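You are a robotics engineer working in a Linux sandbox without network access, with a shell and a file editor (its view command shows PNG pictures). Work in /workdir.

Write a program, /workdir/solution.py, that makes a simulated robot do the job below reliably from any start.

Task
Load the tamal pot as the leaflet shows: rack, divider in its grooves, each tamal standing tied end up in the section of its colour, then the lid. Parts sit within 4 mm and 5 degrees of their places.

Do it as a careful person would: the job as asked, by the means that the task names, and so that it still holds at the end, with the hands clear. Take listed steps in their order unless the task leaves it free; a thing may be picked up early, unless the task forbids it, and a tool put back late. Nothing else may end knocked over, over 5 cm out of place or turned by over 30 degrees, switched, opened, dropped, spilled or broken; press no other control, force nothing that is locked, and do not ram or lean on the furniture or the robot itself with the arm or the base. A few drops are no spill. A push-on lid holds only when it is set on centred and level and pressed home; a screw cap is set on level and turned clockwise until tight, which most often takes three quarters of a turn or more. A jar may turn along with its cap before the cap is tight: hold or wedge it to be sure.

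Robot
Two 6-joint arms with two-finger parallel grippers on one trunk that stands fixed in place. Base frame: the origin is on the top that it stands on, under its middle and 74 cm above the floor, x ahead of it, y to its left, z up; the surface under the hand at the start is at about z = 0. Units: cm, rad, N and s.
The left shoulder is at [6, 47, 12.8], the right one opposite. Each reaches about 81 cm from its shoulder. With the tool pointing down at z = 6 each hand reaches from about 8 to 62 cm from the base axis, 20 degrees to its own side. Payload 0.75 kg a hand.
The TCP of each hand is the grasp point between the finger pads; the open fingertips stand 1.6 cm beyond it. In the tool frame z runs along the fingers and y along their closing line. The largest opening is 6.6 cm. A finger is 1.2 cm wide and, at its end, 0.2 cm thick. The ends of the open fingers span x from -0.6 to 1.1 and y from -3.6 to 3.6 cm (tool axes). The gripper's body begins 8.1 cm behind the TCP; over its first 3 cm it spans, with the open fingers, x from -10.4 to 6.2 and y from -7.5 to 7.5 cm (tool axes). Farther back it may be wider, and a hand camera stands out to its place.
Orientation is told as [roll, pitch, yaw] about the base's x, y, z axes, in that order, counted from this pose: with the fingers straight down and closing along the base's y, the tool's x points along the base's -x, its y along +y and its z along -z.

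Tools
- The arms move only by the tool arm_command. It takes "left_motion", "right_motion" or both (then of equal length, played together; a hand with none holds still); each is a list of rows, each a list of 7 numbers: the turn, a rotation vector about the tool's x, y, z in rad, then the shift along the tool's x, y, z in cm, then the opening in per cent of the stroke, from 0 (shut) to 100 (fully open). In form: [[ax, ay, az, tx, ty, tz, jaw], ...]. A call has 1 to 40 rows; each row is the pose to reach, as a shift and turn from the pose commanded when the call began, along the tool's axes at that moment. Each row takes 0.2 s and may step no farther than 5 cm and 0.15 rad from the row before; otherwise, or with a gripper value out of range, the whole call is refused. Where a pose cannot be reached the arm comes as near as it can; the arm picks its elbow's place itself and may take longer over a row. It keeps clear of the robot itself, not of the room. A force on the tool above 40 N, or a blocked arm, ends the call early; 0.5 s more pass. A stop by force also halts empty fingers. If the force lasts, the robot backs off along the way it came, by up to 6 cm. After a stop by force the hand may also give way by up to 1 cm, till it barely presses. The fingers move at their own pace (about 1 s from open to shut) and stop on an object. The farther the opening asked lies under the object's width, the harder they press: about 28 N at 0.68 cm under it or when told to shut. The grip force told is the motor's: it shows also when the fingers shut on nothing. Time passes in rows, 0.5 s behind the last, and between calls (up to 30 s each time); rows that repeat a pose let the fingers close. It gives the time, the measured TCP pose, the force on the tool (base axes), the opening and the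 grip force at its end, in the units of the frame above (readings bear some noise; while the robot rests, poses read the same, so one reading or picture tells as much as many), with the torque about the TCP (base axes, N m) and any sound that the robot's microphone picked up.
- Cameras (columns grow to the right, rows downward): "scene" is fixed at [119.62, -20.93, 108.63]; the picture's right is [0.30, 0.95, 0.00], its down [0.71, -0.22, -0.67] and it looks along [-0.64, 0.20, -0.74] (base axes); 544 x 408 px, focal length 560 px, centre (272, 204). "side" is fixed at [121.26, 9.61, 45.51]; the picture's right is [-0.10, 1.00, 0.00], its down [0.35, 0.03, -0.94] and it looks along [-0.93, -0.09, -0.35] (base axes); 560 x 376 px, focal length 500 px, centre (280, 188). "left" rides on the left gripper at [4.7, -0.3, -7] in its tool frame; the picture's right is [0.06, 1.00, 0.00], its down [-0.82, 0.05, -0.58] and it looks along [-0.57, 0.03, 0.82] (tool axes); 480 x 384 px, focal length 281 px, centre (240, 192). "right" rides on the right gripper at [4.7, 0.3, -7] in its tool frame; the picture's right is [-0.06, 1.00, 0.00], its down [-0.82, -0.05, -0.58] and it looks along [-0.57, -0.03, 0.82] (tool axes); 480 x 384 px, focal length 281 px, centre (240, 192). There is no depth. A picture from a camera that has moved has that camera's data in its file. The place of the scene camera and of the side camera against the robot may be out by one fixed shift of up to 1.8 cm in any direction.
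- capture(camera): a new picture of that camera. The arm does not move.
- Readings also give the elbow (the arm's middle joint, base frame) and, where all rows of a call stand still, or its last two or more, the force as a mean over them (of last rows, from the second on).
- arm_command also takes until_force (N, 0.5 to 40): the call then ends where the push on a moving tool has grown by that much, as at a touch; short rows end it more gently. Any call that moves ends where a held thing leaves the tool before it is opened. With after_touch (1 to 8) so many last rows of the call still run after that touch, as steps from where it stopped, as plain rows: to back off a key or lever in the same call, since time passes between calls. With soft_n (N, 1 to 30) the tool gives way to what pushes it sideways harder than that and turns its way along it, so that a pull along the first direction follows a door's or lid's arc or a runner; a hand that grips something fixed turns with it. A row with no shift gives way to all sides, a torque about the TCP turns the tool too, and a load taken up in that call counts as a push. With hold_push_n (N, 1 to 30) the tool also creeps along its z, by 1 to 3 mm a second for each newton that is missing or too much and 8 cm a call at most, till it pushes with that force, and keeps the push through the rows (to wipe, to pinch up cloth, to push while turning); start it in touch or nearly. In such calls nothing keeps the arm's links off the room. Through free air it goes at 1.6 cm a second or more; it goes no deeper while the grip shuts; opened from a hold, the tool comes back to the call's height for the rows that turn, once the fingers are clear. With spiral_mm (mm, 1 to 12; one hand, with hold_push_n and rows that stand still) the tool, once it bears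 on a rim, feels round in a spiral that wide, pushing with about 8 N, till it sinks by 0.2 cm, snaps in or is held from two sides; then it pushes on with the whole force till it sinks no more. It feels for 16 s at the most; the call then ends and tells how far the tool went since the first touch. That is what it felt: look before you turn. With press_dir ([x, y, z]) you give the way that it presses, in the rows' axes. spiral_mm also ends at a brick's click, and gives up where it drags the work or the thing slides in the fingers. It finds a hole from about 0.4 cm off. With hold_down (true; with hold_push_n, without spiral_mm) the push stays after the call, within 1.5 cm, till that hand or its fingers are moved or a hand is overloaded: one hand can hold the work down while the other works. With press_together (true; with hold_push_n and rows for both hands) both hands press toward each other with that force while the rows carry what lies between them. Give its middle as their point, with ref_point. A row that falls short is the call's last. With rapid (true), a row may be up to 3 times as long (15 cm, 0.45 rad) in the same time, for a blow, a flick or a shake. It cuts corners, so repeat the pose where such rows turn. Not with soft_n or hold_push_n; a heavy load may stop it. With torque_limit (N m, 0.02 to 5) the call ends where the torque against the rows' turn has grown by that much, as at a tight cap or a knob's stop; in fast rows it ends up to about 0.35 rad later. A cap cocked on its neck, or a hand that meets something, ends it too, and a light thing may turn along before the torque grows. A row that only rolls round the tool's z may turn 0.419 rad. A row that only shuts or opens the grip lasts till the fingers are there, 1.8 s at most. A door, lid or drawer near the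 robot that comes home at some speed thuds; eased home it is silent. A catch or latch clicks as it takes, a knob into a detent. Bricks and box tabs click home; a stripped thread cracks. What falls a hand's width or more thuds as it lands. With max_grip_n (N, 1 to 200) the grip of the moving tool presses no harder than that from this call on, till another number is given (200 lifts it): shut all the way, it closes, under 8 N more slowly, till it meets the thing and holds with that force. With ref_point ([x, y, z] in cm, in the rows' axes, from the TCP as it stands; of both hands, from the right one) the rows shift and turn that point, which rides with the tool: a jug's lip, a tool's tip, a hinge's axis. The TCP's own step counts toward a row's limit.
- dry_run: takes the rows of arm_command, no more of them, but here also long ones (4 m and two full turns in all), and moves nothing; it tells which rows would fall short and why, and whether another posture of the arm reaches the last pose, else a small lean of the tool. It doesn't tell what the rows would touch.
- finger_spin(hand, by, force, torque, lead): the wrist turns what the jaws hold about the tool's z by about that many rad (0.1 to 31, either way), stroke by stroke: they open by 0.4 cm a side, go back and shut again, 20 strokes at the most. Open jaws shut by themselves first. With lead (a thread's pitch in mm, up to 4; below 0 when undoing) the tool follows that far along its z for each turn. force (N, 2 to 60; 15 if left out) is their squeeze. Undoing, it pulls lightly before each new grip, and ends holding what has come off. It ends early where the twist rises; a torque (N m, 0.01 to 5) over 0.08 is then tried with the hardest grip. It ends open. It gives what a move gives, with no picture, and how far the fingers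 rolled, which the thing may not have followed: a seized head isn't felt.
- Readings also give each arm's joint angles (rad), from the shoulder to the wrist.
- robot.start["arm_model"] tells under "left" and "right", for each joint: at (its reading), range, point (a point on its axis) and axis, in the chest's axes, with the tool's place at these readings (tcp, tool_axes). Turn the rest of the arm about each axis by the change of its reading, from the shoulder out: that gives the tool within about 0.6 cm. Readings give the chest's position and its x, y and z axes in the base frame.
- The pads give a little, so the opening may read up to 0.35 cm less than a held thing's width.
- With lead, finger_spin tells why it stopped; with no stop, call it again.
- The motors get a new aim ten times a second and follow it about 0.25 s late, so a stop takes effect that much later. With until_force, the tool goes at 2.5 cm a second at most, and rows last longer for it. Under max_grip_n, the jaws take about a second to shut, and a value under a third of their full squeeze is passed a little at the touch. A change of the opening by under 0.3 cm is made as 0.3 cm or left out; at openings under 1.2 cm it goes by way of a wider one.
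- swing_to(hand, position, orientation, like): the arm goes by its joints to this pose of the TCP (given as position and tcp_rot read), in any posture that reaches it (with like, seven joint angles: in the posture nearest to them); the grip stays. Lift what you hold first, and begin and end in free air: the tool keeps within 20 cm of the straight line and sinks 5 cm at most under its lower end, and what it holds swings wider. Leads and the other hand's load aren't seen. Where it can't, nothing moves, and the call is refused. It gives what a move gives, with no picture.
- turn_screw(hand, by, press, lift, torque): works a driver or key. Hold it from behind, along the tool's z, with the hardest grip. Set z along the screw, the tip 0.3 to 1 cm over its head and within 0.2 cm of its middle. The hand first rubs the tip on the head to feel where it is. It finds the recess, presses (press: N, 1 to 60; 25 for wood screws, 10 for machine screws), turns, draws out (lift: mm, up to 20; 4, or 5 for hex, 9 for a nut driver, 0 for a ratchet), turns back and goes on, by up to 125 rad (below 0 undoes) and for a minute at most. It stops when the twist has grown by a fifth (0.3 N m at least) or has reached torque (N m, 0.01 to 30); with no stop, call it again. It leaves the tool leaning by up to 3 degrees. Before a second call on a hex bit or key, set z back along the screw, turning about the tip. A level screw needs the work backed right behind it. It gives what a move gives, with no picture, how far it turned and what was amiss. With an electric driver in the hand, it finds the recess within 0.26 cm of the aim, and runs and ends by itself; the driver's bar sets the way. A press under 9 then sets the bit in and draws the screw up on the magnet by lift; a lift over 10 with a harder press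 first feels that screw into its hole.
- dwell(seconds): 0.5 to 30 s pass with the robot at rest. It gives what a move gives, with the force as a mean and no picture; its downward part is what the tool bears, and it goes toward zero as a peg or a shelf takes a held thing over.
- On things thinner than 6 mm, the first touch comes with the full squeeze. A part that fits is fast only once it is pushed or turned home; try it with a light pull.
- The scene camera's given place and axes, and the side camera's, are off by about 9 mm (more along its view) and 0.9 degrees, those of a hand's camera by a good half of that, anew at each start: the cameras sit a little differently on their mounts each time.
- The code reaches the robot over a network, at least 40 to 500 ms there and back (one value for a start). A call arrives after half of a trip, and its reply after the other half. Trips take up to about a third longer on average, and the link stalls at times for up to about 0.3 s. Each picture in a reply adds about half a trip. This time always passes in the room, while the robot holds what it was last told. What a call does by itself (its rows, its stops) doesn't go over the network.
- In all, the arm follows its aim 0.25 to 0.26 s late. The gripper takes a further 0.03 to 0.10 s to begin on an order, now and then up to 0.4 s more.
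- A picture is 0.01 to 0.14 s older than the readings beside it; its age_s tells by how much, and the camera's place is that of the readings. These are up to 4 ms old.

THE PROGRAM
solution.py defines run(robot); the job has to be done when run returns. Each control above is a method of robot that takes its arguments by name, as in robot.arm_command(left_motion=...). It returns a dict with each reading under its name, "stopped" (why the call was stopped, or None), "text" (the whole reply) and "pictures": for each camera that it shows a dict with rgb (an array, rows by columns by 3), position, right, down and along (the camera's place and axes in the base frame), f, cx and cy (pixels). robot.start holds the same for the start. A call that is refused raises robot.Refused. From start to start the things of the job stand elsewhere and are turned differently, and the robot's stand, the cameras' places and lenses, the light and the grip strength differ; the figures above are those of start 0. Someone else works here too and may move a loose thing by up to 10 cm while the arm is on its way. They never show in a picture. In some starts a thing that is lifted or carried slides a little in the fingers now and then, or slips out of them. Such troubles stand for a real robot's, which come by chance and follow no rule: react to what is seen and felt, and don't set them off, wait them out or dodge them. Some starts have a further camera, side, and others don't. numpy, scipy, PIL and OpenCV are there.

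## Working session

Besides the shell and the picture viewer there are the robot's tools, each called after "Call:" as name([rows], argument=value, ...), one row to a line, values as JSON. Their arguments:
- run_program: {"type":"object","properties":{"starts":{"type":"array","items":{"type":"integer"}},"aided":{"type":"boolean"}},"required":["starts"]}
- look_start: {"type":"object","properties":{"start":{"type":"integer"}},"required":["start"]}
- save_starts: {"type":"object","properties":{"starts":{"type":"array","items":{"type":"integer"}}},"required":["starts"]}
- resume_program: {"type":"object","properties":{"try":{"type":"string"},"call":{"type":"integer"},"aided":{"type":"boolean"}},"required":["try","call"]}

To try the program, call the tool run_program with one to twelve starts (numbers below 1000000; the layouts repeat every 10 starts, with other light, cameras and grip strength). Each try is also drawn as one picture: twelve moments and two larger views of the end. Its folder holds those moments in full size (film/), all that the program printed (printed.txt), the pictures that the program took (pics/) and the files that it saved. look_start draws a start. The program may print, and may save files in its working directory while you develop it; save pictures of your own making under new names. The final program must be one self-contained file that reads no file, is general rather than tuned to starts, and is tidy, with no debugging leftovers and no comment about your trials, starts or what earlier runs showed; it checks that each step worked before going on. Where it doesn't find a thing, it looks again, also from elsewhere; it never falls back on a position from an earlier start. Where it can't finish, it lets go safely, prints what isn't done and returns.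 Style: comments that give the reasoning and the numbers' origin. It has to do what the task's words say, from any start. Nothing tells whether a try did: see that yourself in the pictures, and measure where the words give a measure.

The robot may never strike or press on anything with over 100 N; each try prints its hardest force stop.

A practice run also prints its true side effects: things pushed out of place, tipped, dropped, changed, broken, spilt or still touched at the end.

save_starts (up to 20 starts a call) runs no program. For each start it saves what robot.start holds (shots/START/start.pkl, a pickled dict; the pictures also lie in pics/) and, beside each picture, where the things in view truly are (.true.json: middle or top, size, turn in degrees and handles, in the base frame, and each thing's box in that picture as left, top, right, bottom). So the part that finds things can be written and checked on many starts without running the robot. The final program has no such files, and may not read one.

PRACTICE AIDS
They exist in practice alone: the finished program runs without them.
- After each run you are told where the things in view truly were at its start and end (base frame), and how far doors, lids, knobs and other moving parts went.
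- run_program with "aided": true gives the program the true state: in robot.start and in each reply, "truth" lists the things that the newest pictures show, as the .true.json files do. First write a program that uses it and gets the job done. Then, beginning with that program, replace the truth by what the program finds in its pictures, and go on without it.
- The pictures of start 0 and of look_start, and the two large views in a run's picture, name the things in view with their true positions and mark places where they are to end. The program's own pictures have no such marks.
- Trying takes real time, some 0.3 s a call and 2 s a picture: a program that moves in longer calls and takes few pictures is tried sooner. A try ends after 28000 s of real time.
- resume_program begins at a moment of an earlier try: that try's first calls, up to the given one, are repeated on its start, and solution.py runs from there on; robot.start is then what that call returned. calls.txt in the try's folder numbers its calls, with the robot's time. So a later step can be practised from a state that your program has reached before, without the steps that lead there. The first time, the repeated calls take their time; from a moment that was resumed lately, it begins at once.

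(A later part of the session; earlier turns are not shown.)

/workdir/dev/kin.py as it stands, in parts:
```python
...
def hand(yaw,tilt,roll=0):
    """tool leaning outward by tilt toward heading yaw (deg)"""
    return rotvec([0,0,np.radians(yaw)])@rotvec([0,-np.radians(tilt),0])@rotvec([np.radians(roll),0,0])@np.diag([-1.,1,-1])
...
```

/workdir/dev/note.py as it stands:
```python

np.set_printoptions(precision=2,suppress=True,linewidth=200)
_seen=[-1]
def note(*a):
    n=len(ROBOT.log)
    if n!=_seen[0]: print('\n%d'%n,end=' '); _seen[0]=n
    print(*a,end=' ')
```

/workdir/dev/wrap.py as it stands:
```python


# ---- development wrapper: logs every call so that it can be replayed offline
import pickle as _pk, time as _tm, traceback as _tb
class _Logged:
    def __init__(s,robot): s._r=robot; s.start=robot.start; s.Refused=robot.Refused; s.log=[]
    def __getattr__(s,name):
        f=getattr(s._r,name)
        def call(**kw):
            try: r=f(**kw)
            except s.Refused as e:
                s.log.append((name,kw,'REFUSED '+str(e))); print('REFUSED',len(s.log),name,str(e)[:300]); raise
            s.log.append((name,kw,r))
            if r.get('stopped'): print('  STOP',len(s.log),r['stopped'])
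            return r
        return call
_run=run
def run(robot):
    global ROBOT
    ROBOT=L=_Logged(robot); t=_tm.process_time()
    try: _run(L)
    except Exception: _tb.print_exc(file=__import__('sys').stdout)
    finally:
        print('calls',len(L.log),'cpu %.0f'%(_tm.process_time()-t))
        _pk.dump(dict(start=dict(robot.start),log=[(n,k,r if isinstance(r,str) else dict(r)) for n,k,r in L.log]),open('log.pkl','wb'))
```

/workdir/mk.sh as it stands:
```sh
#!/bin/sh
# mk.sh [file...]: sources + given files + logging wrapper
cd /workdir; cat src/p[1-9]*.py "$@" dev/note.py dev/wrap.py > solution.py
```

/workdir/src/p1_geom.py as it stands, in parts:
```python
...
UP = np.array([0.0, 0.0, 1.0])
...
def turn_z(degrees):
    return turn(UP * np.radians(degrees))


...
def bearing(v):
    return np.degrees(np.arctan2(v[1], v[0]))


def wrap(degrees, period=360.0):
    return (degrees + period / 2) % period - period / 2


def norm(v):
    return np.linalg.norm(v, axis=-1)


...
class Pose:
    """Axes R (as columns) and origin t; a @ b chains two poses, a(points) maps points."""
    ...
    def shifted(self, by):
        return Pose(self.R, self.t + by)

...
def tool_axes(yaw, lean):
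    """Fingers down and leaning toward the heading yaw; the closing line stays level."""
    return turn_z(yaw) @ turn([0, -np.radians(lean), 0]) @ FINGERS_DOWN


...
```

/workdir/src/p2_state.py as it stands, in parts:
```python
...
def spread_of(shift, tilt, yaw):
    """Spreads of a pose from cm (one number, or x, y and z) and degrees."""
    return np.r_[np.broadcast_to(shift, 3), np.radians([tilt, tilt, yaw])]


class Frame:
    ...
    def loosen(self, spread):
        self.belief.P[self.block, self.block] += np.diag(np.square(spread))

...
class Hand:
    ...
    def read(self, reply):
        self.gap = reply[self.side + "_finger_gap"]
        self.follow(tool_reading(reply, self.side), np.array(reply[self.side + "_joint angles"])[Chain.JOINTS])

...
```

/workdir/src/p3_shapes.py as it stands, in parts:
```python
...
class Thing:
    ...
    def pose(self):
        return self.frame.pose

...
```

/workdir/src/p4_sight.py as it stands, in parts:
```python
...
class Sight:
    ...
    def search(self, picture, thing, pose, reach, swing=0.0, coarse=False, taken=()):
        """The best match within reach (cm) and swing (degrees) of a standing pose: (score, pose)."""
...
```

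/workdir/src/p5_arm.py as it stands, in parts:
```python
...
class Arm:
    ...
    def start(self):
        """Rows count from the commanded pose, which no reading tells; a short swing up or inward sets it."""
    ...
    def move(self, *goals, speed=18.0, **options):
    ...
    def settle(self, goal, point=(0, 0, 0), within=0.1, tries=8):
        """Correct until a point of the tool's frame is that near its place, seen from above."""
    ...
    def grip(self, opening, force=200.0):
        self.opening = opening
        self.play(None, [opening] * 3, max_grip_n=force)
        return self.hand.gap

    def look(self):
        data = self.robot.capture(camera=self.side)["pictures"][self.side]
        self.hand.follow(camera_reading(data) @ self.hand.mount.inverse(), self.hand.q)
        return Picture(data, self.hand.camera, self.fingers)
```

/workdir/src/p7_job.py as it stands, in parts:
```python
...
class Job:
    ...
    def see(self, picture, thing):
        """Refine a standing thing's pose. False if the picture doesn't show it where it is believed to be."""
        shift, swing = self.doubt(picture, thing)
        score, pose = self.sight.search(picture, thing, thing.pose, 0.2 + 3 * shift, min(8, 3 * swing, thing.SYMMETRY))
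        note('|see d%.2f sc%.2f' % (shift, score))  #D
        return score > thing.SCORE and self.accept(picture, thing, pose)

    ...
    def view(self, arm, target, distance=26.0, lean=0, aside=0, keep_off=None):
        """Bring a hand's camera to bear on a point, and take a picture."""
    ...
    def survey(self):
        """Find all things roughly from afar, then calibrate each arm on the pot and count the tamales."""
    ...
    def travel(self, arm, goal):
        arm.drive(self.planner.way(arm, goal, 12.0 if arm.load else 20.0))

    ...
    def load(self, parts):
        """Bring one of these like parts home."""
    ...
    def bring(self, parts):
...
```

```bash
cd /workdir && for r in 021_start0 021_start5; do echo $r; tr '\n' ' ' < runs/$r/printed.txt | sed 's/##/\n##/g' | grep -a slide | sed -E 's/pad \[[^]]*\]//; s/  +/ /g' | awk '{print $2,$3,$4,":",$6,$8,$9,$10,"s",$12,$13}' | paste - - - -; done
```

```text
021_start0
0 4.5 7.0 : 3.29 3.29 3.29 3.29 s 0.02 2	0 4.5 5.0 : 3.32 3.35 3.35 3.35 s 0.08 0	0 14 7.0 : 3.13 2.79 2.79 2.79 s -1.45 4	0 14 5.0 : 3.22 3.22 3.22 3.22 s 0.00 0
0 4.5 9.55 : 2.67 2.64 2.64 2.64 s 0.04 1	1 4.5 5.0 : 3.35 3.35 3.35 3.35 s -0.02 0	1 14 7.0 : 3.1 3.13 3.13 3.13 s 0.01 0	1 14 5.0 : 3.22 3.22 3.22 3.22 s 0.02 1
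1 4.5 9.55 : 2.6 2.6 2.6 2.6 s 0.03 0	1 4.5 7.0 : 3.22 3.22 3.22 3.22 s 0.03 1	2 14 7.0 : 3.13 3.13 3.13 3.13 s 0.03 1	2 14 5.0 : 3.22 3.22 3.22 3.22 s 0.02 1
2 4.5 9.55 : 2.6 2.6 2.6 2.6 s 0.05 1	2 4.5 7.0 : 3.25 3.25 3.25 3.25 s 0.05 1	2 4.5 5.0 : 3.35 3.35 3.35 3.35 s 0.01 0	3 14 5.0 : 3.22 3.22 3.22 3.22 s 0.10 2
3 4.5 9.55 : 2.64 2.2 2.2 2.2 s -1.73 1	3 4.5 7.0 : 3.22 3.22 3.22 3.22 s 0.05 4	3 4.5 5.0 : 3.35 3.38 3.38 3.38 s -0.03 3	3 14 7.0 : 3.07 3.07 3.07 3.07 s 0.03 2
4 4.5 9.55 : 2.67 2.67 2.67 2.67 s -0.01 1	4 4.5 7.0 : 3.25 3.25 3.25 3.25 s 0.12 2	4 4.5 5.0 : 3.38 3.38 3.38 3.38 s 0.00 0	4 14 7.0 : 3.07 3.07 3.07 3.07 s 0.05 1
4 14 5.0 : 3.19 3.19 3.19 3.19 s 0.03 1	5 4.5 7.0 : 3.29 3.29 3.29 3.29 s 0.04 1	5 4.5 5.0 : 3.35 3.35 3.35 3.35 s 0.00 0	5 14 7.0 : 3.13 3.13 3.13 3.13 s 0.04 1
5 14 5.0 : 3.22 3.22 3.22 3.22 s 0.03 0	5 4.5 9.55 : 2.67 2.67 2.67 2.67 s -0.02 1	6 4.5 5.0 : 3.35 3.35 3.35 3.35 s -0.04 0	6 14 7.0 : 3.13 3.13 3.13 3.13 s 0.03 1
6 14 5.0 : 3.22 3.22 3.22 3.22 s 0.06 0	6 4.5 9.55 : 2.6 2.6 2.6 2.6 s 0.03 0	6 4.5 7.0 : 3.25 3.25 3.25 3.25 s 0.03 1	7 14 7.0 : 3.1 3.1 3.1 3.1 s 0.05 1
7 14 5.0 : 3.19 3.19 3.19 3.19 s -0.02 0	7 4.5 9.55 : 2.7 2.7 2.7 2.7 s 0.01 1	7 4.5 7.0 : 3.19 3.19 3.19 3.19 s -0.00 1	7 4.5 5.0 : 3.35 3.35 3.35 3.35 s -0.04 0
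021_start5
0 4.5 7.0 : 3.25 3.25 3.25 3.25 s -0.04 2	0 4.5 5.0 : 3.39 3.39 3.39 3.39 s 0.02 2	0 14 7.0 : 3.1 3.1 3.1 3.1 s 0.02 1	0 14 5.0 : 3.2 3.2 3.2 3.2 s -0.06 1
0 4.5 9.55 : 2.59 2.59 2.59 2.59 s 0.02 1	1 4.5 5.0 : 3.37 3.37 3.37 3.37 s -0.01 2	1 14 7.0 : 3.1 3.1 3.1 3.1 s -0.01 2	1 14 5.0 : 3.22 3.22 3.22 3.22 s 0.06 2
1 4.5 9.55 : 2.59 2.59 2.59 2.59 s -0.02 0	1 4.5 7.0 : 3.23 3.24 3.24 3.16 s -0.44 1	2 14 7.0 : 3.13 3.13 3.13 3.13 s 0.06 2	2 14 5.0 : 3.22 3.22 3.22 3.22 s -0.02 2
2 4.5 9.55 : 2.61 2.61 2.61 2.61 s -0.02 0	2 4.5 7.0 : 3.25 3.25 3.25 3.25 s -0.08 0	2 4.5 5.0 : 3.36 3.36 3.36 3.36 s -0.02 2	3 14 5.0 : 3.21 3.21 3.21 3.21 s -0.10 1
3 4.5 9.55 : 2.61 2.61 2.53 2.53 s -0.53 1	3 4.5 7.0 : 3.25 3.25 3.25 3.25 s -0.07 1	3 4.5 5.0 : 3.35 3.35 3.35 3.35 s 0.02 1	3 14 7.0 : 3.11 3.11 3.11 3.11 s 0.01 1
4 4.5 9.55 : 2.62 2.62 2.62 2.62 s -0.02 1	4 4.5 7.0 : 3.26 2.9 2.9 2.9 s -1.52 1	4 4.5 5.0 : 3.37 3.37 3.37 3.37 s 0.01 2	4 14 7.0 : 3.07 3.07 3.07 3.07 s -0.00 3
4 14 5.0 : 3.21 3.21 3.21 3.21 s -0.02 2	5 4.5 7.0 : 3.25 3.26 3.26 3.26 s -0.00 2	5 4.5 5.0 : 3.35 3.35 3.35 3.35 s -0.01 1	5 14 7.0 : 3.1 3.1 3.1 3.1 s 0.01 2
5 14 5.0 : 3.21 3.21 3.21 3.21 s 0.08 1	5 4.5 9.55 : 2.6 2.6 2.6 2.6 s -0.01 1	6 4.5 5.0 : 3.38 3.36 3.36 3.36 s -0.33 1	6 14 7.0 : 3.1 3.1 3.1 3.1 s 0.02 1
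6 14 5.0 : 3.21 3.21 3.21 3.21 s 0.01 2	6 4.5 9.55 : 2.59 2.59 2.59 2.59 s 0.00 0	6 4.5 7.0 : 3.24 3.24 3.24 3.24 s -0.04 1	7 14 7.0 : 3.09 3.09 3.09 3.09 s 0.06 2
7 14 5.0 : 3.22 3.22 3.22 3.22 s 0.08 3	7 4.5 9.55 : 2.58 2.58 2.58 2.58 s 0.02 1	7 4.5 7.0 : 3.29 3.29 3.29 3.29 s -0.04 0	7 4.5 5.0 : 3.32 3.32 3.32 3.32 s 0.02 1
```

```bash
cd /workdir && cat > dev/x8.py <<'E'

def run(robot):
    job = Job(robot); job.survey(); arm = job.arms[0]
    def true(t):
        r = robot.capture(camera='left'); c = t.pose(5.1*UP)
        L = [x for x in r['truth'] if 'tamal' in x['name'] and x['name'].split()[0] == t.colour]
        x = min(L, key=lambda x: norm(np.array(x['centre']) - c)); return np.array(x['centre']), x['tilt'], x['yaw'], x['size']
    order = sorted(job.tamales, key=lambda t: norm(t.pose.t - [22, 20, 0]))
    tests = [(6.5, 5), (14, 5), (200, 5), (6.5, 28), (14, 28), (200, 28)]
    PAD = np.array([0.45, 0, 1.3]); z = 7.8; n = 0
    for t in order:
        for k in range(18):
            force, lean = tests[n % 6]; n += 1
            R = tool_axes(90, lean)
            holds = [Pose(turn_z(k)) @ Pose(R, z * UP - R @ PAD) for k in (0, 180)]
            hold = min(holds, key=lambda h: abs(wrap(bearing((t.pose @ h).R[:, 1]) - 90 + 135)))
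            arm.opening = 4.2
            if k == 0:
                job.travel(arm, (t.pose @ hold).shifted(4.5 * UP))
                job.see(arm.look(), t); arm.settle((t.pose @ hold).shifted(4.5 * UP), PAD, 0.2)
            print('\n##', force, lean, end=' ')
            try:
                arm.move(t.pose @ hold, speed=6); arm.settle(t.pose @ hold, PAD, 0.15, 2)
                home = arm.pose
                g0 = arm.grip(0, force); print('gap', g0, arm.reply['left_gripper_force'], end=' ')
                arm.move(home.shifted(5 * UP), home.shifted(8 * UP), home.shifted(3 * UP), speed=7); print(arm.hand.gap, end=' ')
                arm.move(home.shifted((g0 - arm.hand.gap) / 0.26 * UP), speed=4, learn=False)
                bad = g0 - arm.hand.gap > 0.1
            except Failed as e:
                print('FAILED', arm.hand.gap, end=' '); bad = True
            arm.grip(4.2)
            if bad:
                arm.start(); arm.move(Pose(arm.pose.R, [*arm.pose.t[:2], max(arm.pose.t[2], 15)]), speed=6)
                c, tilt, yw, size = true(t); print(c, tilt, yw, size, end=' ')
                if tilt > 2 or norm(c[:2] - t.pose.t[:2]) > 1.5: break
                t.frame.loosen(spread_of([0.2, 0.2, 0], 0.3, 3))
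                arm.move((t.pose @ hold).shifted(4.5 * UP)); job.see(arm.look(), t)
        arm.move(Pose(arm.pose.R, [*arm.pose.t[:2], 15.5]), speed=6)
        print('\nsize', true(t))
        if n > 105: break
E
./mk.sh dev/x8.py
```

```text
(no output)
```

Call:
run_program(starts=[5,2], aided=true)

```text
start 5: the program ran to its end; ended at 1542 s after 667 calls; force stops 0; side effects: none; picture: runs/022_start5/film.png
truly, at the start (base frame, cm): steaming rack middle [42.8, -18.0, 7.5], turned 135.0 degrees; pot divider middle [50.2, 3.2, 5.8], turned -165.0 degrees; green tamal middle [13.4, 19.1, 6.4], turned 135.0 degrees; green tamal middle [22.6, 19.8, 6.4], turned 135.0 degrees; green tamal middle [4.2, 18.4, 6.4], turned 135.0 degrees; red tamal middle [14.1, 28.3, 6.4], turned 135.0 degrees; red tamal middle [12.7, 9.9, 6.4], turned 135.0 degrees; red tamal middle [17.7, 14.8, 6.4], turned 135.0 degrees; pink tamal middle [18.4, 24.0, 6.4], turned 135.0 degrees; pink tamal middle [9.2, 23.3, 6.4], turned 135.0 degrees; pink tamal middle [8.5, 14.1, 6.4], turned 135.0 degrees; domed lid middle [62.8, -16.8, 5.0], turned 135.0 degrees; tamal pot middle [27.9, -1.1, 7.0], turned 135.0 degrees; tamal work board middle [36.4, -0.4, 1.5], turned 135.0 degrees; leaflet middle [21.4, -27.7, 13.3], turned 140.0 degrees
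truly, at the end (base frame, cm): steaming rack middle [42.8, -18.0, 7.5], turned 135.0 degrees; pot divider middle [50.2, 3.2, 5.8], turned -165.0 degrees; green tamal middle [13.6, 19.1, 6.4], turned 144.0 degrees; green tamal middle [22.6, 19.8, 6.4], turned 134.0 degrees; green tamal middle [4.2, 18.4, 6.4], turned 135.0 degrees; red tamal middle [14.2, 28.3, 6.4], turned 158.0 degrees; red tamal middle [12.7, 9.9, 6.4], turned 135.0 degrees; red tamal middle [17.5, 14.9, 6.4], turned 144.0 degrees; pink tamal middle [18.4, 24.1, 6.4], turned 153.0 degrees; pink tamal middle [9.2, 23.4, 6.4], turned 132.0 degrees; pink tamal middle [8.5, 14.1, 6.4], turned 135.0 degrees; domed lid middle [62.8, -16.8, 5.0], turned 135.0 degrees; leaflet middle [21.4, -27.7, 13.3], turned 140.0 degrees; tamal pot middle [27.9, -1.1, 7.0], turned 135.0 degrees; tamal work board middle [36.4, -0.4, 1.5], turned 135.0 degrees
 2.8, 10.4])

352 |see d0.26 sc0.32 green tamal sh0.66 su0.6  
## 6.5 5 gap 2.85 5.4 2.85 
## 14 5 gap 2.68 14.0 2.68 
## 200 5 gap 2.57 25.1 2.57 
## 6.5 28 gap 2.71 4.7 2.71 
## 14 28 gap 2.62 13.2 2.62 
## 200 28 gap 2.56 25.2 2.56 
## 6.5 5 gap 2.7 5.1 2.7 
## 14 5 gap 2.58 13.5 2.58 
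## 200 5 gap 2.56 24.4 2.56 
## 6.5 28 gap 2.69 4.9 2.69 
## 14 28 gap 2.63 13.1 2.63 
## 200 28 gap 2.56 24.5 2.56 
## 6.5 5 gap 2.74 5.1 2.74 
## 14 5 gap 2.6 13.0 2.6 
## 200 5 gap 2.55 24.4 2.55 
## 6.5 28 gap 2.7 4.9 2.7 
## 14 28 gap 2.63 12.9 2.63 
## 200 28 gap 2.56 25.2 2.55 
size (array([13.6, 19.1,  6.4]), 0, 144.0, [3.6, 2.8, 10.4])

451 |see d0.26 sc0.48 red tamal sh0.68 su1.2  
## 6.5 5 gap 2.84 3.9 2.84 
## 14 5 gap 2.69 13.5 2.69 
## 200 5 gap 2.63 25.4 2.63 
## 6.5 28 gap 2.82 5.5 2.82 
## 14 28 gap 2.71 13.1 2.71 
## 200 28 gap 2.61 25.1   STOP 481 stopped in row 8 (left hand): the held thing left the tool; the commanded pose is now the measured one
FAILED 0.0 [14.2 28.   6.4] 0 157.0 [3.6, 2.8, 10.4] 
487 |see d0.31 sc0.54 red tamal sh0.53 su1.6  
## 6.5 5 gap 2.63 4.6 2.63 
## 14 5 gap 2.53 14.0 2.53 
## 200 5 gap 2.47 25.4 2.47 
## 6.5 28 gap 2.69 3.8 2.69 
## 14 28 gap 2.57 12.9 2.57 
## 200 28 gap 2.5 24.9 2.5 
## 6.5 5 gap 2.62 4.5 2.62 
## 14 5 gap 2.55 13.0 2.55 
## 200 5 gap 2.48 25.3 2.48 
## 6.5 28 gap 2.68 4.8 2.68 
## 14 28 gap 2.57 12.7 2.07 [14.2 28.3  6.4] 0 158.0 [3.6, 2.8, 10.4] 
551 |see d0.33 sc0.55 red tamal sh0.69 su1.4  
## 200 28 gap 2.45 25.1 2.45 
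size (array([14.2, 28.3,  6.4]), 0, 158.0, [3.6, 2.8, 10.4])

560 |see d0.24 sc0.46 pink tamal sh0.68 su1.2  
## 6.5 5 gap 2.8 5.3 2.8 
## 14 5 gap 2.65 12.5 2.17 [ 9.1 23.2  6.4] 0 134.0 [3.6, 2.8, 10.4] 
576 |see d0.27 sc0.45 pink tamal sh0.61 su1.2  
## 200 5 gap 2.6 24.9 2.6 
## 6.5 28 gap 2.82 6.2 2.82 
## 14 28 gap 2.73 12.8 2.73 
## 200 28 gap 2.61 24.9 2.61 
## 6.5 5 gap 2.8 6.0 2.8 
## 14 5 gap 2.66 13.7 2.66 
## 200 5 gap 2.59 24.9 2.59 
## 6.5 28 gap 2.83 6.1   STOP 617 stopped in row 7 (left hand): the held thing left the tool; the commanded pose is now the measured one
FAILED 0.0 [ 9.2 23.2  6.4] 0 133.0 [3.6, 2.8, 10.4] 
623 |see d0.33 sc0.52 pink tamal sh0.65 su1.3  
## 14 28 gap 2.68 13.7 2.68 
## 200 28 gap 2.61 24.9 2.61 
## 6.5 5 gap 2.78 5.4 2.78 
## 14 5 gap 2.67 13.3 2.67 
## 200 5 gap 2.62 25.1 2.62 
## 6.5 28 gap 2.83 5.2 2.83 
## 14 28 gap 2.7 13.3 2.69 
## 200 28 gap 2.66 25.1 2.65 
size (array([ 9.2, 23.4,  6.4]), 0, 132.0, [3.6, 2.8, 10.4])
calls 667 cpu 47

start 2: the program ran to its end; ended at 1445 s after 671 calls; force stops 0; side effects: none; picture: runs/022_start2/film.png
truly, at the start (base frame, cm): steaming rack middle [42.8, -18.0, 7.5], turned 135.0 degrees; pot divider middle [50.2, 3.2, 5.8], turned -165.0 degrees; green tamal middle [13.4, 19.1, 6.4], turned 135.0 degrees; green tamal middle [22.6, 19.8, 6.4], turned 135.0 degrees; green tamal middle [4.2, 18.4, 6.4], turned 135.0 degrees; red tamal middle [14.1, 28.3, 6.4], turned 135.0 degrees; red tamal middle [12.7, 9.9, 6.4], turned 135.0 degrees; red tamal middle [17.7, 14.8, 6.4], turned 135.0 degrees; pink tamal middle [18.4, 24.0, 6.4], turned 135.0 degrees; pink tamal middle [9.2, 23.3, 6.4], turned 135.0 degrees; pink tamal middle [8.5, 14.1, 6.4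], turned 135.0 degrees; domed lid middle [62.8, -16.8, 5.0], turned 135.0 degrees; tamal pot middle [28.0, -1.1, 7.0], turned 135.0 degrees; tamal work board middle [36.4, -0.4, 1.5], turned 135.0 degrees; leaflet middle [22.0, -28.2, 14.4], turned 119.0 degrees
truly, at the end (base frame, cm): steaming rack middle [42.8, -18.0, 7.5], turned 135.0 degrees; pot divider middle [50.2, 3.2, 5.8], turned -165.0 degrees; green tamal middle [13.3, 19.3, 6.4], turned 156.0 degrees; green tamal middle [22.4, 19.9, 6.4], turned 153.0 degrees; green tamal middle [4.2, 18.4, 6.4], turned 135.0 degrees; red tamal middle [14.3, 28.0, 6.4], turned 114.0 degrees; red tamal middle [12.7, 9.9, 6.4], turned 135.0 degrees; red tamal middle [17.7, 14.8, 6.4], turned 142.0 degrees; pink tamal middle [18.3, 23.9, 6.4], turned 142.0 degrees; pink tamal middle [9.2, 23.5, 6.4], turned 131.0 degrees; pink tamal middle [8.5, 14.1, 6.4], turned 135.0 degrees; domed lid middle [62.8, -16.8, 5.0], turned 135.0 degrees; leaflet middle [20.7, -28.3, 14.2], turned 119.0 degrees; tamal pot middle [28.0, -1.1, 7.0], turned 135.0 degrees; tamal work board middle [36.4, -0.4, 1.5], turned 135.0 degrees
200 28 gap 2.61 21.6 2.61 [13.5 19.1  6.4] 0 134.0 [3.6, 2.8, 10.4] 
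389 |see d0.27 sc0.38 green tamal sh0.61 su1.1  
## 6.5 5 gap 2.85 5.7 2.85 
## 14 5 gap 2.73 11.8 2.73 
## 200 5 gap 2.65 22.4 2.18 [13.6 19.   6.4] 0 136.0 [3.6, 2.8, 10.4] 
409 |see d0.31 sc0.36 green tamal sh0.72 su1.0  
## 6.5 28 gap 2.85 5.5 2.85 
## 14 28 gap 2.77 11.9 2.77 
## 200 28 gap 2.61 21.7 2.61 
## 6.5 5 gap 2.81 4.7 2.81 
## 14 5 gap 2.69 12.2 2.69 
## 200 5 gap 2.61 21.8 2.61 
## 6.5 28 gap 2.85 4.7 2.85 
## 14 28 gap 2.69 13.1   STOP 449 stopped in row 6 (left hand): the held thing left the tool; the commanded pose is now the measured one
FAILED 0.82 [13.3 19.3  6.4] 0 155.0 [3.6, 2.8, 10.4] 
455 |see d0.34 sc0.43 green tamal sh0.59 su1.1  
## 200 28 gap 2.54 22.6 2.54 
size (array([13.3, 19.3,  6.4]), 0, 156.0, [3.6, 2.8, 10.4])

464 |see d0.24 sc0.46 red tamal sh0.41 su2.2 REJ 
## 6.5 5 gap 2.92 5.8 2.92 
## 14 5 gap 2.85 12.1 2.85 
## 200 5 gap 2.65 22.5 2.65 
## 6.5 28 gap 2.96 4.4 2.96 
## 14 28 gap 2.81 13.1 2.81 
## 200 28 gap 2.77 22.0 2.77 
## 6.5 5 gap 2.92 3.7 2.92 
## 14 5 gap 2.73 12.9 2.73 
## 200 5 gap 2.69 21.5 2.69 
## 6.5 28 gap 2.92 4.9 2.92 
## 14 28 gap 2.81 12.8 2.81 
## 200 28 gap 2.73 22.0 2.73 
## 6.5 5 gap 2.85 5.2 2.85 
## 14 5 gap 2.73 12.6 2.73 
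## 200 5 gap 2.65 22.0 2.61 
## 6.5 28 gap 2.81 5.3 2.81 
## 14 28 gap 2.69 11.4 2.69 [14.2 28.3  6.4] 0 117.0 [3.6, 2.8, 10.4] 
555 |see d0.33 sc0.50 red tamal sh0.46 su2.3  
## 200 28 gap 2.54 22.2 1.87 [14.3 28.   6.4] 0 114.0 [3.6, 2.8, 10.4] 
565 |see d0.25 sc0.51 red tamal sh0.47 su1.8  
size (array([14.3, 28. ,  6.4]), 0, 114.0, [3.6, 2.8, 10.4])

569 |see d0.47 sc0.42 pink tamal sh0.35 su0.7 REJ 
## 6.5 5 gap 2.92 4.1 2.92 
## 14 5 gap 2.81 12.3   STOP 580 stopped in row 6 (left hand): the held thing left the tool; the commanded pose is now the measured one
FAILED 2.03 [ 9.2 23.3  6.4] 0 136.0 [3.6, 2.8, 10.4] 
586 |see d0.51 sc0.41 pink tamal sh0.40 su0.8 REJ 
## 200 5 gap 2.69 21.9 2.69 
## 6.5 28 gap 2.89 5.4 2.89 
## 14 28 gap 2.85 12.6 2.85 
## 200 28 gap 2.77 22.9 2.77 
## 6.5 5 gap 2.85 6.0 2.85 
## 14 5 gap 2.77 11.9 2.77 
## 200 5 gap 2.65 22.1 2.65 
## 6.5 28 gap 2.92 5.0 2.92 
## 14 28 gap 2.85 13.3 2.85 
## 200 28 gap 2.73 22.1 2.73 
## 6.5 5 gap 2.89 5.3 2.89 
## 14 5 gap 2.77 13.0 2.77 
## 200 5 gap 2.73 22.5 2.73 
## 6.5 28 gap 2.92 5.6 2.92 
## 14 28 gap 2.85 12.7 2.85 
## 200 28 gap 2.69 22.2 2.69 
size (array([ 9.2, 23.5,  6.4]), 0, 131.0, [3.6, 2.8, 10.4])
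calls 671 cpu 49
```

```bash
cd /workdir && python3 - <<'E'
import re,collections
for r in ('022_start5','022_start2'):
    txt=open(f'runs/{r}/printed.txt').read(); C=collections.defaultdict(list)
    for i,b in enumerate(txt.split('##')[1:]):
        w=b.split(); key=(w[0],w[1])
        if 'gap' not in w: continue
        g0=float(w[3])
        if 'FAILED' in b: C[key].append('%d:LOST(%s)'%(i,w[w.index('FAILED')+1]))
        else:
            s=(g0-float(w[5]))/0.26; C[key].append('%d:%.1f'%(i,s) if s>0.1 else '.')
    print(r)
    for k,v in C.items(): print(k,len(v),' '.join(v))
E
```

```text
022_start5
('6.5', '5') 18 . . . . . . . 42:LOST(1.13) 48:0.2 . . . . . . . . .
('14', '5') 18 . . . . . 31:0.2 . . . . . . . . . 91:1.8 . .
('200', '5') 18 . . . . . . . . . . . . . . . . . .
('6.5', '28') 18 . . . . . 33:0.5 . . . . . . . . . . 99:LOST(0.0) .
('14', '28') 18 . . . 22:0.2 . . . . . . . . . . 88:1.9 . . .
('200', '28') 18 . . . 23:2.1 . . 41:LOST(0.0) 47:LOST(0.0) . . . . 77:LOST(0.0) . . . . .
022_start2
('6.5', '5') 18 0:LOST(1.64) . 12:0.3 . . . . 42:LOST(0.0) 48:LOST(0.9) . . . . . . . . .
('14', '5') 18 . . . . . . . . . . . . . . . 91:LOST(2.03) . .
('200', '5') 18 . 8:0.3 . . . 32:1.7 . . . 56:0.2 62:1.8 . . . 86:0.2 . . .
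('6.5', '28') 18 . . . . . . 39:0.3 . . . . . . . . . . .
('14', '28') 18 . . 16:2.1 . . . . . . 58:LOST(2.11) . 70:LOST(0.82) . . . . . .
('200', '28') 18 . . . . . . . . . . . . . . 89:2.6 . . .
```

```bash
cd /workdir && python3 - <<'E'
s=open('dev/x8.py').read()
s=s.replace("tests = [(6.5, 5), (14, 5), (200, 5), (6.5, 28), (14, 28), (200, 28)]","tests = [(6, 5, 4.8), (6, 25, 4.8), (6, 5, 5.6), (6, 25, 5.6)]")
s=s.replace("force, lean = tests[n % 6]; n += 1","force, lean, z = tests[n % 4]; n += 1")
s=s.replace("shifted(4.5 * UP)","shifted((12.3 - z) * UP)").replace("print('\\n##', force, lean, end=' ')","print('\\n##', z, lean, end=' ')")
s=s.replace("""                arm.move(home.shifted((g0 - arm.hand.gap) / 0.26 * UP), speed=4, learn=False)
                bad = g0 - arm.hand.gap > 0.1""","""                c, tilt, yw, _ = true(t); slide = -(c[2] - 6.4 - arm.pose.t[2] + home.t[2]); print('slide %.2f' % slide, tilt, end=' ')
                arm.move(home.shifted(slide * UP), speed=4, learn=False)
                bad = slide > 1""")
open('dev/x9.py','w').write(s)
E
./mk.sh dev/x9.py
```

```text
(no output)
```

Call:
run_program(starts=[5,2], aided=true)

```text
start 5: the program ran to its end; ended at 1630 s after 766 calls; force stops 0; side effects: none; picture: runs/023_start5/film.png
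truly, at the start (base frame, cm): steaming rack middle [42.8, -18.0, 7.5], turned 135.0 degrees; pot divider middle [50.2, 3.2, 5.8], turned -165.0 degrees; green tamal middle [13.4, 19.1, 6.4], turned 135.0 degrees; green tamal middle [22.6, 19.8, 6.4], turned 135.0 degrees; green tamal middle [4.2, 18.4, 6.4], turned 135.0 degrees; red tamal middle [14.1, 28.3, 6.4], turned 135.0 degrees; red tamal middle [12.7, 9.9, 6.4], turned 135.0 degrees; red tamal middle [17.7, 14.8, 6.4], turned 135.0 degrees; pink tamal middle [18.4, 24.0, 6.4], turned 135.0 degrees; pink tamal middle [9.2, 23.3, 6.4], turned 135.0 degrees; pink tamal middle [8.5, 14.1, 6.4], turned 135.0 degrees; domed lid middle [62.8, -16.8, 5.0], turned 135.0 degrees; tamal pot middle [27.9, -1.1, 7.0], turned 135.0 degrees; tamal work board middle [36.4, -0.4, 1.5], turned 135.0 degrees; leaflet middle [21.4, -27.7, 13.3], turned 140.0 degrees
truly, at the end (base frame, cm): steaming rack middle [42.8, -18.0, 7.5], turned 135.0 degrees; pot divider middle [50.2, 3.2, 5.8], turned -165.0 degrees; green tamal middle [13.4, 19.1, 6.4], turned 156.0 degrees; green tamal middle [22.7, 19.6, 6.4], turned 113.0 degrees; green tamal middle [4.3, 18.4, 6.4], turned 135.0 degrees; red tamal middle [14.1, 28.2, 6.4], turned 157.0 degrees; red tamal middle [12.7, 9.9, 6.4], turned 135.0 degrees; red tamal middle [17.8, 14.8, 6.4], turned 114.0 degrees; pink tamal middle [18.3, 24.0, 6.4], turned 136.0 degrees; pink tamal middle [9.2, 23.3, 6.4], turned 136.0 degrees; pink tamal middle [8.5, 14.1, 6.4], turned 135.0 degrees; domed lid middle [62.8, -16.9, 5.0], turned 135.0 degrees; leaflet middle [21.4, -27.7, 13.3], turned 140.0 degrees; tamal pot middle [27.9, -1.1, 7.0], turned 135.0 degrees; tamal work board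 middle [36.4, -0.4, 1.5], turned 135.0 degrees
8 5 gap 3.17 4.3 3.07 slide 0.06 1 
## 4.8 25 gap 3.07 6.5 3.07 slide 0.01 1 
## 5.6 5 gap 3.04 5.9 3.04 slide -0.04 0 
## 5.6 25 gap 3.07 5.0 3.07 slide -0.01 3 
## 4.8 5 gap 3.06 6.2 3.06 slide -0.04 1 
## 4.8 25 gap 3.11 4.0 3.11 slide 0.00 0 
## 5.6 5 gap 3.05 5.0 3.05 slide 0.06 0 
## 5.6 25 gap 3.04 6.1 3.04 slide 0.00 1 
## 4.8 5 gap 3.08 4.8   STOP 499 stopped in row 8 (left hand): the held thing left the tool; the commanded pose is now the measured one
FAILED 1.49 [13.5 19.1  6.4] 0 157.0 [3.6, 2.8, 10.4] 
505 |see d0.34 sc0.32 green tamal sh0.68 su0.9  
## 4.8 25 gap 3.08 6.7 3.08 slide 0.01 1 
## 5.6 5 gap 3.05 5.9 3.05 slide -0.00 3 
## 5.6 25 gap 3.04 6.2 3.04 slide -0.02 1 
size (array([13.4, 19.1,  6.4]), 0, 156.0, [3.6, 2.8, 10.4])

528 |see d0.25 sc0.50 red tamal sh0.63 su1.3  
## 4.8 5 gap 3.32 4.6 3.32 slide 0.04 2 
## 4.8 25 gap 3.32 5.1 3.31 slide -0.02 1 
## 5.6 5 gap 3.29 4.1 3.29 slide -0.01 2 
## 5.6 25 gap 3.29 4.9 3.29 slide 0.02 2 
## 4.8 5 gap 3.34 5.4 3.32 slide 0.15 3 
## 4.8 25 gap 3.31 4.1 3.31 slide 0.03 1 
## 5.6 5 gap 3.27 4.3 3.28 slide -0.01 0 
## 5.6 25 gap 3.27 4.3 3.27 slide -0.02 2 
## 4.8 5 gap 3.29 4.9 3.29 slide -0.02 1 
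## 4.8 25 gap 3.3 5.1 3.3 slide -0.03 0 
## 5.6 5 gap 3.27 4.4 3.27 slide -0.03 2 
## 5.6 25 gap 3.26 4.4 3.26 slide 0.08 0 
## 4.8 5 gap 3.3 4.9 3.29 slide 0.08 2 
## 4.8 25 gap 3.27 4.3 3.27 slide 0.07 1 
## 5.6 5 gap 3.22 4.6 3.22 slide -0.00 1 
## 5.6 25 gap 3.12 4.5 3.12 slide -0.07 1 
## 4.8 5 gap 3.09 5.2 3.09 slide -0.04 2 
## 4.8 25 gap 3.09 5.3 3.09 slide 0.11 0 
size (array([14.1, 28.2,  6.4]), 0, 157.0, [3.6, 2.8, 10.4])

642 |see d0.26 sc0.46 pink tamal sh0.66 su1.5  
## 5.6 5 gap 3.27 4.8 3.27 slide 0.00 2 
## 5.6 25 gap 3.28 4.5 3.28 slide 0.05 0 
## 4.8 5 gap 3.31 4.4 3.31 slide -0.00 2 
## 4.8 25 gap 3.32 5.0 3.32 slide 0.07 1 
## 5.6 5 gap 3.28 4.7 3.28 slide 0.01 2 
## 5.6 25 gap 3.27 4.3 3.27 slide 0.04 1 
## 4.8 5 gap 3.31 4.6 3.31 slide 0.05 0 
## 4.8 25 gap 3.3 4.5 3.3 slide -0.03 1 
## 5.6 5 gap 3.28 4.2 3.28 slide 0.05 0 
## 5.6 25 gap 3.27 4.3 3.27 slide -0.02 1 
## 4.8 5 gap 3.33 4.5 3.33 slide -0.05 2 
## 4.8 25 gap 3.31 4.7 3.31 slide 0.02 0 
## 5.6 5 gap 3.28 4.7 3.28 slide 0.01 0 
## 5.6 25 gap 3.28 4.8 3.28 slide 0.06 0 
## 4.8 5 gap 3.31 4.6 3.31 slide -0.03 1 
## 4.8 25 gap 3.31 4.7 3.31 slide -0.01 1 
## 5.6 5 gap 3.27 4.7 3.27 slide 0.10 0 
## 5.6 25 gap 3.28 4.8 3.28 slide -0.00 0 
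size (array([ 9.2, 23.3,  6.4]), 0, 136.0, [3.6, 2.8, 10.4])
calls 766 cpu 53

start 2: the program ran to its end; ended at 1524 s after 754 calls; force stops 0; side effects: none; picture: runs/023_start2/film.png
truly, at the start (base frame, cm): steaming rack middle [42.8, -18.0, 7.5], turned 135.0 degrees; pot divider middle [50.2, 3.2, 5.8], turned -165.0 degrees; green tamal middle [13.4, 19.1, 6.4], turned 135.0 degrees; green tamal middle [22.6, 19.8, 6.4], turned 135.0 degrees; green tamal middle [4.2, 18.4, 6.4], turned 135.0 degrees; red tamal middle [14.1, 28.3, 6.4], turned 135.0 degrees; red tamal middle [12.7, 9.9, 6.4], turned 135.0 degrees; red tamal middle [17.7, 14.8, 6.4], turned 135.0 degrees; pink tamal middle [18.4, 24.0, 6.4], turned 135.0 degrees; pink tamal middle [9.2, 23.3, 6.4], turned 135.0 degrees; pink tamal middle [8.5, 14.1, 6.4], turned 135.0 degrees; domed lid middle [62.8, -16.8, 5.0], turned 135.0 degrees; tamal pot middle [28.0, -1.1, 7.0], turned 135.0 degrees; tamal work board middle [36.4, -0.4, 1.5], turned 135.0 degrees; leaflet middle [22.0, -28.2, 14.4], turned 119.0 degrees
truly, at the end (base frame, cm): steaming rack middle [42.8, -18.0, 7.5], turned 135.0 degrees; pot divider middle [50.2, 3.2, 5.8], turned -165.0 degrees; green tamal middle [13.6, 19.0, 6.4], turned 154.0 degrees; green tamal middle [22.7, 19.7, 6.4], turned 129.0 degrees; green tamal middle [4.2, 18.4, 6.4], turned 135.0 degrees; red tamal middle [14.0, 28.4, 6.4], turned 113.0 degrees; red tamal middle [12.7, 9.9, 6.4], turned 135.0 degrees; red tamal middle [17.9, 14.7, 6.4], turned 157.0 degrees; pink tamal middle [18.3, 24.2, 6.4], turned 125.0 degrees; pink tamal middle [9.3, 23.2, 6.4], turned 114.0 degrees; pink tamal middle [8.5, 14.1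, 6.4], turned 135.0 degrees; domed lid middle [62.8, -16.8, 5.0], turned 135.0 degrees; leaflet middle [20.7, -28.3, 14.2], turned 119.0 degrees; tamal pot middle [28.0, -1.1, 7.0], turned 135.0 degrees; tamal work board middle [36.4, -0.4, 1.5], turned 135.0 degrees
ap 3.35 4.6 3.35 slide 0.14 1 
## 5.6 5 gap 3.31 4.2 3.28 slide 0.13 1 
## 5.6 25 gap 3.31 3.8 3.31 slide 0.10 1 
## 4.8 5 gap 3.35 3.8 3.35 slide 0.09 1 
## 4.8 25 gap 3.39 4.2 3.31 slide 0.14 1 
## 5.6 5 gap 3.28 4.4 3.28 slide 0.13 0 
## 5.6 25 gap 3.31 3.4 3.31 slide 0.04 2 
## 4.8 5 gap 3.31 4.1 3.31 slide 0.18 1 
## 4.8 25 gap 3.35 3.9 3.31 slide 0.07 0 
## 5.6 5 gap 3.24 4.5 3.24 slide 0.06 1 
## 5.6 25 gap 3.28 4.5 3.24 slide 0.10 0 
## 4.8 5 gap 3.28 4.2 3.28 slide 0.11 0 
## 4.8 25 gap 3.28 3.9 3.28 slide 0.09 0 
## 5.6 5 gap 3.16 5.4 3.16 slide 0.08 0 
## 5.6 25 gap 3.16 5.7 3.16 slide 0.03 0 
size (array([13.6, 19. ,  6.4]), 0, 154.0, [3.6, 2.8, 10.4])

513 |see d0.26 sc0.40 red tamal sh0.44 su2.7 REJ 
## 4.8 5 gap 3.35 4.3 3.35 slide 0.14 4 
## 4.8 25 gap 3.35 4.5 3.35 slide 0.09 5 
## 5.6 5 gap 3.35 3.9 3.35 slide 0.12 4 
## 5.6 25 gap 3.31 3.9 3.31 slide 0.08 5 
## 4.8 5 gap 3.31 3.8 3.31 slide 0.18 4 
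## 4.8 25 gap 3.2 3.8 3.16 slide 0.15 4 
## 5.6 5 gap 3.12 4.6 3.12 slide 0.08 3 
## 5.6 25 gap 3.08 4.9 3.08 slide 0.09 3 
## 4.8 5 gap 3.12 5.6 3.12 slide 0.04 4 
## 4.8 25 gap 3.12 4.4 3.12 slide 0.19 4 
## 5.6 5 gap 3.08 4.7 3.08 slide 0.17 3 
## 5.6 25 gap 3.08 5.4 3.08 slide 0.11 3 
## 4.8 5 gap 3.12 5.2 3.12 slide 0.11 3 
## 4.8 25 gap 3.12 5.3 3.12 slide 0.07 2 
## 5.6 5 gap 3.08 4.8 3.08 slide 0.11 4 
## 5.6 25 gap 3.08 5.1 3.08 slide 0.04 4 
## 4.8 5 gap 3.12 4.8 3.12 slide 0.08 4 
## 4.8 25 gap 3.12 4.4 3.12 slide 0.06 3 
size (array([14. , 28.4,  6.4]), 0, 114.0, [3.6, 2.8, 10.4])

628 |see d0.48 sc0.34 pink tamal sh0.40 su1.0 REJ 
## 5.6 5 gap 3.31 4.2 3.28 slide 0.41 1 
## 5.6 25 gap 3.31 4.1 3.31 slide 0.12 2 
## 4.8 5 gap 3.31 4.1 3.24 slide 1.62 1 [ 9.3 23.3  6.4] 0 129.0 [3.6, 2.8, 10.4] 
652 |see d0.52 sc0.33 pink tamal sh0.40 su1.0 REJ 
## 4.8 25 gap 3.31 3.8 3.31 slide 0.16 1 
## 5.6 5 gap 3.28 4.2 3.28 slide 0.13 1 
## 5.6 25 gap 3.28 4.6 3.2 slide 0.15 1 
## 4.8 5 gap 3.28 3.7 3.28 slide 0.12 2 
## 4.8 25 gap 3.24 3.8 3.24 slide 0.16 1 
## 5.6 5 gap 3.16 5.1 3.16 slide 0.11 2 
## 5.6 25 gap 3.12 4.5 3.12 slide 0.11 1 
## 4.8 5 gap 3.12 5.3 3.12 slide 0.26 0 
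## 4.8 25 gap 3.12 5.6 3.12 slide 0.08 0 
## 5.6 5 gap 3.08 4.4 3.08 slide 0.09 1 
## 5.6 25 gap 3.08 4.9 3.08 slide 0.50 2 
## 4.8 5 gap 3.08 5.4 3.08 slide 0.13 2 
## 4.8 25 gap 3.12 5.7 3.12 slide 0.15 2 
## 5.6 5 gap 3.08 4.2 3.08 slide 0.07 3 
## 5.6 25 gap 3.08 5.0 3.08 slide 0.06 2 
size (array([ 9.3, 23.2,  6.4]), 0, 114.0, [3.6, 2.8, 10.4])
calls 754 cpu 54
```

```bash
cd /workdir && python3 - <<'E'
import re,collections
for r in ('023_start5','023_start2'):
    txt=open(f'runs/{r}/printed.txt').read(); C=collections.defaultdict(list)
    for i,b in enumerate(txt.split('##')[1:]):
        w=b.split(); key=(w[0],w[1])
        if 'gap' not in w: continue
        if 'FAILED' in b: C[key].append('%d:LOST(%s)'%(i,w[w.index('FAILED')+1]))
        else:
            s=float(w[w.index('slide')+1]); C[key].append('%d:%.1f'%(i,s) if s>0.25 else '.')
    print(r)
    for k,v in C.items(): print(k,len(v),' '.join(v))
E
```

```text
023_start5
('4.8', '5') 27 . . . . . 20:LOST(2.6) . . . 36:LOST(2.5) . . . . . . . 68:LOST(1.49) . . . . . . . . .
('4.8', '25') 27 . . . . . . . . 33:LOST(2.28) . . . . . . . . . . . . . . . . . .
('5.6', '5') 27 . . 10:LOST(1.68) . 18:LOST(2.28) 22:LOST(1.63) . . . 38:LOST(0.0) . . . 54:LOST(2.31) . . . . . . . . . . . . .
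('5.6', '25') 27 . . . . 19:LOST(0.0) . . . . . . . . . . . . . . . . . . . . . .
023_start2
('4.8', '5') 27 . . . . 16:LOST(2.46) . . . . . . . . . . . . . . . . . . 92:1.6 . 100:0.3 .
('4.8', '25') 27 . . . . . . . . . . . . . . . . . . . . . . . . . . .
('5.6', '5') 27 . . . . . . . . . . . . . . . . . . . . . . 90:0.4 . . . .
('5.6', '25') 27 . 7:LOST(2.26) . . . . . . . . 43:LOST(1.72) . . . . . . . . . . . . . . 103:0.5 .
```

```bash
cd /workdir && python3 - <<'E'
import pickle,numpy as np,re
for run in ('018_start0','018_start2','018_start5','020_start5','020_start2','022_start5','022_start2','023_start5','023_start2'):
    D=pickle.load(open(f'runs/{run}/log.pkl','rb')); L=D['log']; out=[]
    for i,(n,k,r) in enumerate(L):
        if isinstance(r,str) or not r.get('stopped'): continue
        s='left' if 'left_motion' in k else 'right'
        j=max(j for j in range(i) if 'max_grip_n' in L[j][1]); g=L[j][2]
        out.append('%s/%d t%.1f d%.1f'%(re.search(r'row (\d+)',r['stopped']).group(1),len(k[s+'_motion']),r['t']-g['t'],np.linalg.norm(np.array(r[s+'_position'])-g[s+'_position'])))
    print(run,' | '.join(out))
    del D,L
E
grep -a 'size (' -B0 runs/023_start5/printed.txt | head -3; grep -ah -A1 FAILED runs/02[23]*/printed.txt | grep -a FAILED | cut -c1-50
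```

```text
018_start0 21/40 t7.3 d24.3
018_start2 20/36 t9.0 d17.6
018_start5 5/17 t2.3 d3.0 | 7/17 t3.2 d4.9 | 9/17 t2.5 d7.4 | 12/17 t3.1 d10.1 | 4/17 t1.3 d1.7
020_start5 3/5 t1.3 d1.6 | 4/5 t1.2 d1.7 | 3/5 t1.1 d1.7 | 6/8 t4.1 d5.9 | 6/9 t3.6 d5.8
020_start2 8/8 t3.4 d6.0 | 4/5 t1.0 d1.7 | 8/9 t6.3 d1.5 | 4/5 t1.0 d1.6 | 5/5 t1.7 d1.6 | 5/5 t1.3 d1.7 | 7/9 t4.6 d6.0 | 4/5 t1.2 d1.6
022_start5 7/19 t1.8 d5.1 | 7/19 t2.3 d5.5 | 6/19 t1.8 d4.9 | 8/19 t2.1 d5.7 | 7/19 t3.2 d5.3
022_start2 7/19 t1.8 d5.1 | 6/19 t2.9 d4.9 | 6/19 t2.2 d5.0 | 6/19 t1.6 d4.8 | 6/19 t1.8 d4.9 | 6/19 t1.6 d4.8
023_start5 6/19 t2.1 d5.1 | 6/19 t1.8 d4.8 | 6/19 t3.0 d5.1 | 9/19 t2.4 d6.9 | 8/19 t2.5 d5.9 | 7/19 t2.2 d5.4 | 6/19 t1.7 d4.8 | 8/19 t3.5 d6.4 | 6/19 t1.8 d4.9 | 8/19 t2.4 d5.8
023_start2 6/19 t2.0 d4.7 | 6/19 t1.7 d5.0 | 9/19 t2.3 d6.7
size (array([22.7, 19.6,  6.4]), 0, 113.0, [3.6, 2.8, 10.4])
--
size (array([18.3, 24. ,  6.4]), 0, 136.0, [3.6, 2.8, 10.4])
FAILED 1.64 [22.6 19.9  6.4] 0 135.0 [3.6, 2.8, 10
FAILED 0.0 [17.7 14.8  6.4] 0 136.0 [3.6, 2.8, 10.
FAILED 0.9 [17.7 14.7  6.4] 0 138.0 [3.6, 2.8, 10.
FAILED 2.11 [13.4 19.2  6.4] 0 135.0 [3.6, 2.8, 10
FAILED 0.82 [13.3 19.3  6.4] 0 155.0 [3.6, 2.8, 10
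FAILED 2.03 [ 9.2 23.3  6.4] 0 136.0 [3.6, 2.8, 10
FAILED 0.0 [17.8 14.8  6.4] 0 136.0 [3.6, 2.8, 10.
FAILED 1.13 [17.9 14.9  6.4] 0 136.0 [3.6, 2.8, 10
FAILED 0.0 [17.6 15.   6.4] 0 139.0 [3.6, 2.8, 10.
FAILED 0.0 [14.2 28.   6.4] 0 157.0 [3.6, 2.8, 10.
FAILED 0.0 [ 9.2 23.2  6.4] 0 133.0 [3.6, 2.8, 10.
FAILED 2.26 [22.7 20.   6.4] 0 135.0 [3.6, 2.8, 10
FAILED 2.46 [22.8 19.8  6.4] 0 129.0 [3.6, 2.8, 10
FAILED 1.72 [17.9 14.7  6.4] 0 158.0 [3.6, 2.8, 10
FAILED 1.68 [22.7 19.8  6.4] 0 126.0 [3.6, 2.8, 10
FAILED 2.28 [18.5 24.   6.4] 0 135.0 [3.6, 2.8, 10
FAILED 0.0 [18.4 24.1  6.4] 0 135.0 [3.6, 2.8, 10.
FAILED 2.6 [18.5 24.   6.4] 0 136.0 [3.6, 2.8, 10.
FAILED 1.63 [18.6 24.1  6.4] 0 136.0 [3.6, 2.8, 10
FAILED 2.28 [18.3 24.1  6.4] 0 135.0 [3.6, 2.8, 10
FAILED 2.5 [17.7 14.7  6.4] 0 134.0 [3.6, 2.8, 10.
FAILED 0.0 [17.8 14.8  6.4] 0 131.0 [3.6, 2.8, 10.
FAILED 2.31 [13.3 19.1  6.4] 0 156.0 [3.6, 2.8, 10
FAILED 1.49 [13.5 19.1  6.4] 0 157.0 [3.6, 2.8, 10
```

```bash
cd /workdir && cat > dev/x10.py <<'E'

def run(robot):
    global note
    job = Job(robot); job.survey(); arm = job.arms[0]
    job.bring([job.rack]); job.bring([job.divider])
    note = lambda *a: None
    job.view(job.arms[1], job.pot.pose.t + 12 * UP, 34, 30)
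    def true(t):
        r = robot.capture(camera='scene'); c = t.pose(5.1*UP)
        L = [x for x in r['truth'] if 'tamal' in x['name'] and x['name'].split()[0] == t.colour]
        x = min(L, key=lambda x: norm(np.array(x['centre']) - c)); return np.array(x['centre']), x['tilt'], x['yaw']
    order = sorted(job.tamales, key=lambda t: norm(t.pose.t - [22, 20, 0]))
    n = 0
    for t in order:
        R = tool_axes(90, 20); home_t = t.pose
        holds = [Pose(turn_z(k)) @ Pose(R, 8.9 * UP - R @ t.PAD) for k in (0, 180)]
        hold = min(holds, key=lambda h: abs(wrap(bearing((t.pose @ h).R[:, 1]) - 90 + 135)))
        for k in range(12):
            n += 1
            arm.opening = 4.2
            if k == 0:
                job.travel(arm, (t.pose @ hold).shifted(4.5 * UP))
                job.see(arm.look(), t); arm.settle((t.pose @ hold).shifted(4.5 * UP), t.PAD, 0.2)
            phase = 'down'
            try:
                arm.move(t.pose @ hold, speed=6); arm.settle(t.pose @ hold, t.PAD, 0.15, 2)
                home = arm.pose
                g0 = arm.grip(0, 5); t0 = arm.reply['t']; phase = 'lift'
                arm.move(home.shifted(12 * UP), speed=7); g1 = arm.hand.gap; phase = 'out'
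                over = Pose(tool_axes(-100, 25), job.pot.pose([4, 0, 23.5]))
                arm.move(over, speed=12); g2 = arm.hand.gap; phase = 'back'
                arm.move(home.shifted(12 * UP), speed=12); g3 = arm.hand.gap; phase = 'set'
                arm.move(home.shifted(((g0 - g3) / 0.26 + 2.6) * UP), speed=10)
                arm.move(home.shifted((g0 - g3) / 0.26 * UP), speed=4, learn=False)
                bad = g0 - arm.hand.gap > 0.1
                print('.' if not bad and g0 - g3 < 0.05 else ('\n', n, g0, g1, g2, g3, arm.hand.gap), end=' ')
            except Failed as e:
                print(n, phase, 't %.1f' % (arm.reply['t'] - t0), arm.pose.t, end=' '); bad = True
            arm.grip(4.2)
            if bad:
                arm.start(); arm.move(Pose(arm.pose.R, [*arm.pose.t[:2], max(arm.pose.t[2], 16)]), speed=6)
                c, tilt, yw = true(t); print(c, tilt, yw)
                if tilt > 2 or norm(c[:2] - t.pose.t[:2]) > 1.5: break
                t.frame.loosen(spread_of([0.2, 0.2, 0], 0.3, 3))
                arm.move((t.pose @ hold).shifted(4.5 * UP)); job.see(arm.look(), t)
        arm.move(Pose(arm.pose.R, [*arm.pose.t[:2], max(arm.pose.t[2], 16)]), speed=6)
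    print('cycles', n)
E
sed -i "s/print('  STOP',len(s.log),r\['stopped'\])/print('\\\\n  STOP',len(s.log),r['stopped'].split(';')[0])/" dev/wrap.py; grep STOP dev/wrap.py; ./mk.sh dev/x10.py; rm -rf runs/017* runs/019* runs/020* runs/021* runs/022* runs/023*; df -h . | tail -1
```

```text
            if r.get('stopped'): print('\n  STOP',len(s.log),r['stopped'].split(';')[0])
/dev/vda        252G  2.2G   79G   3% /
```

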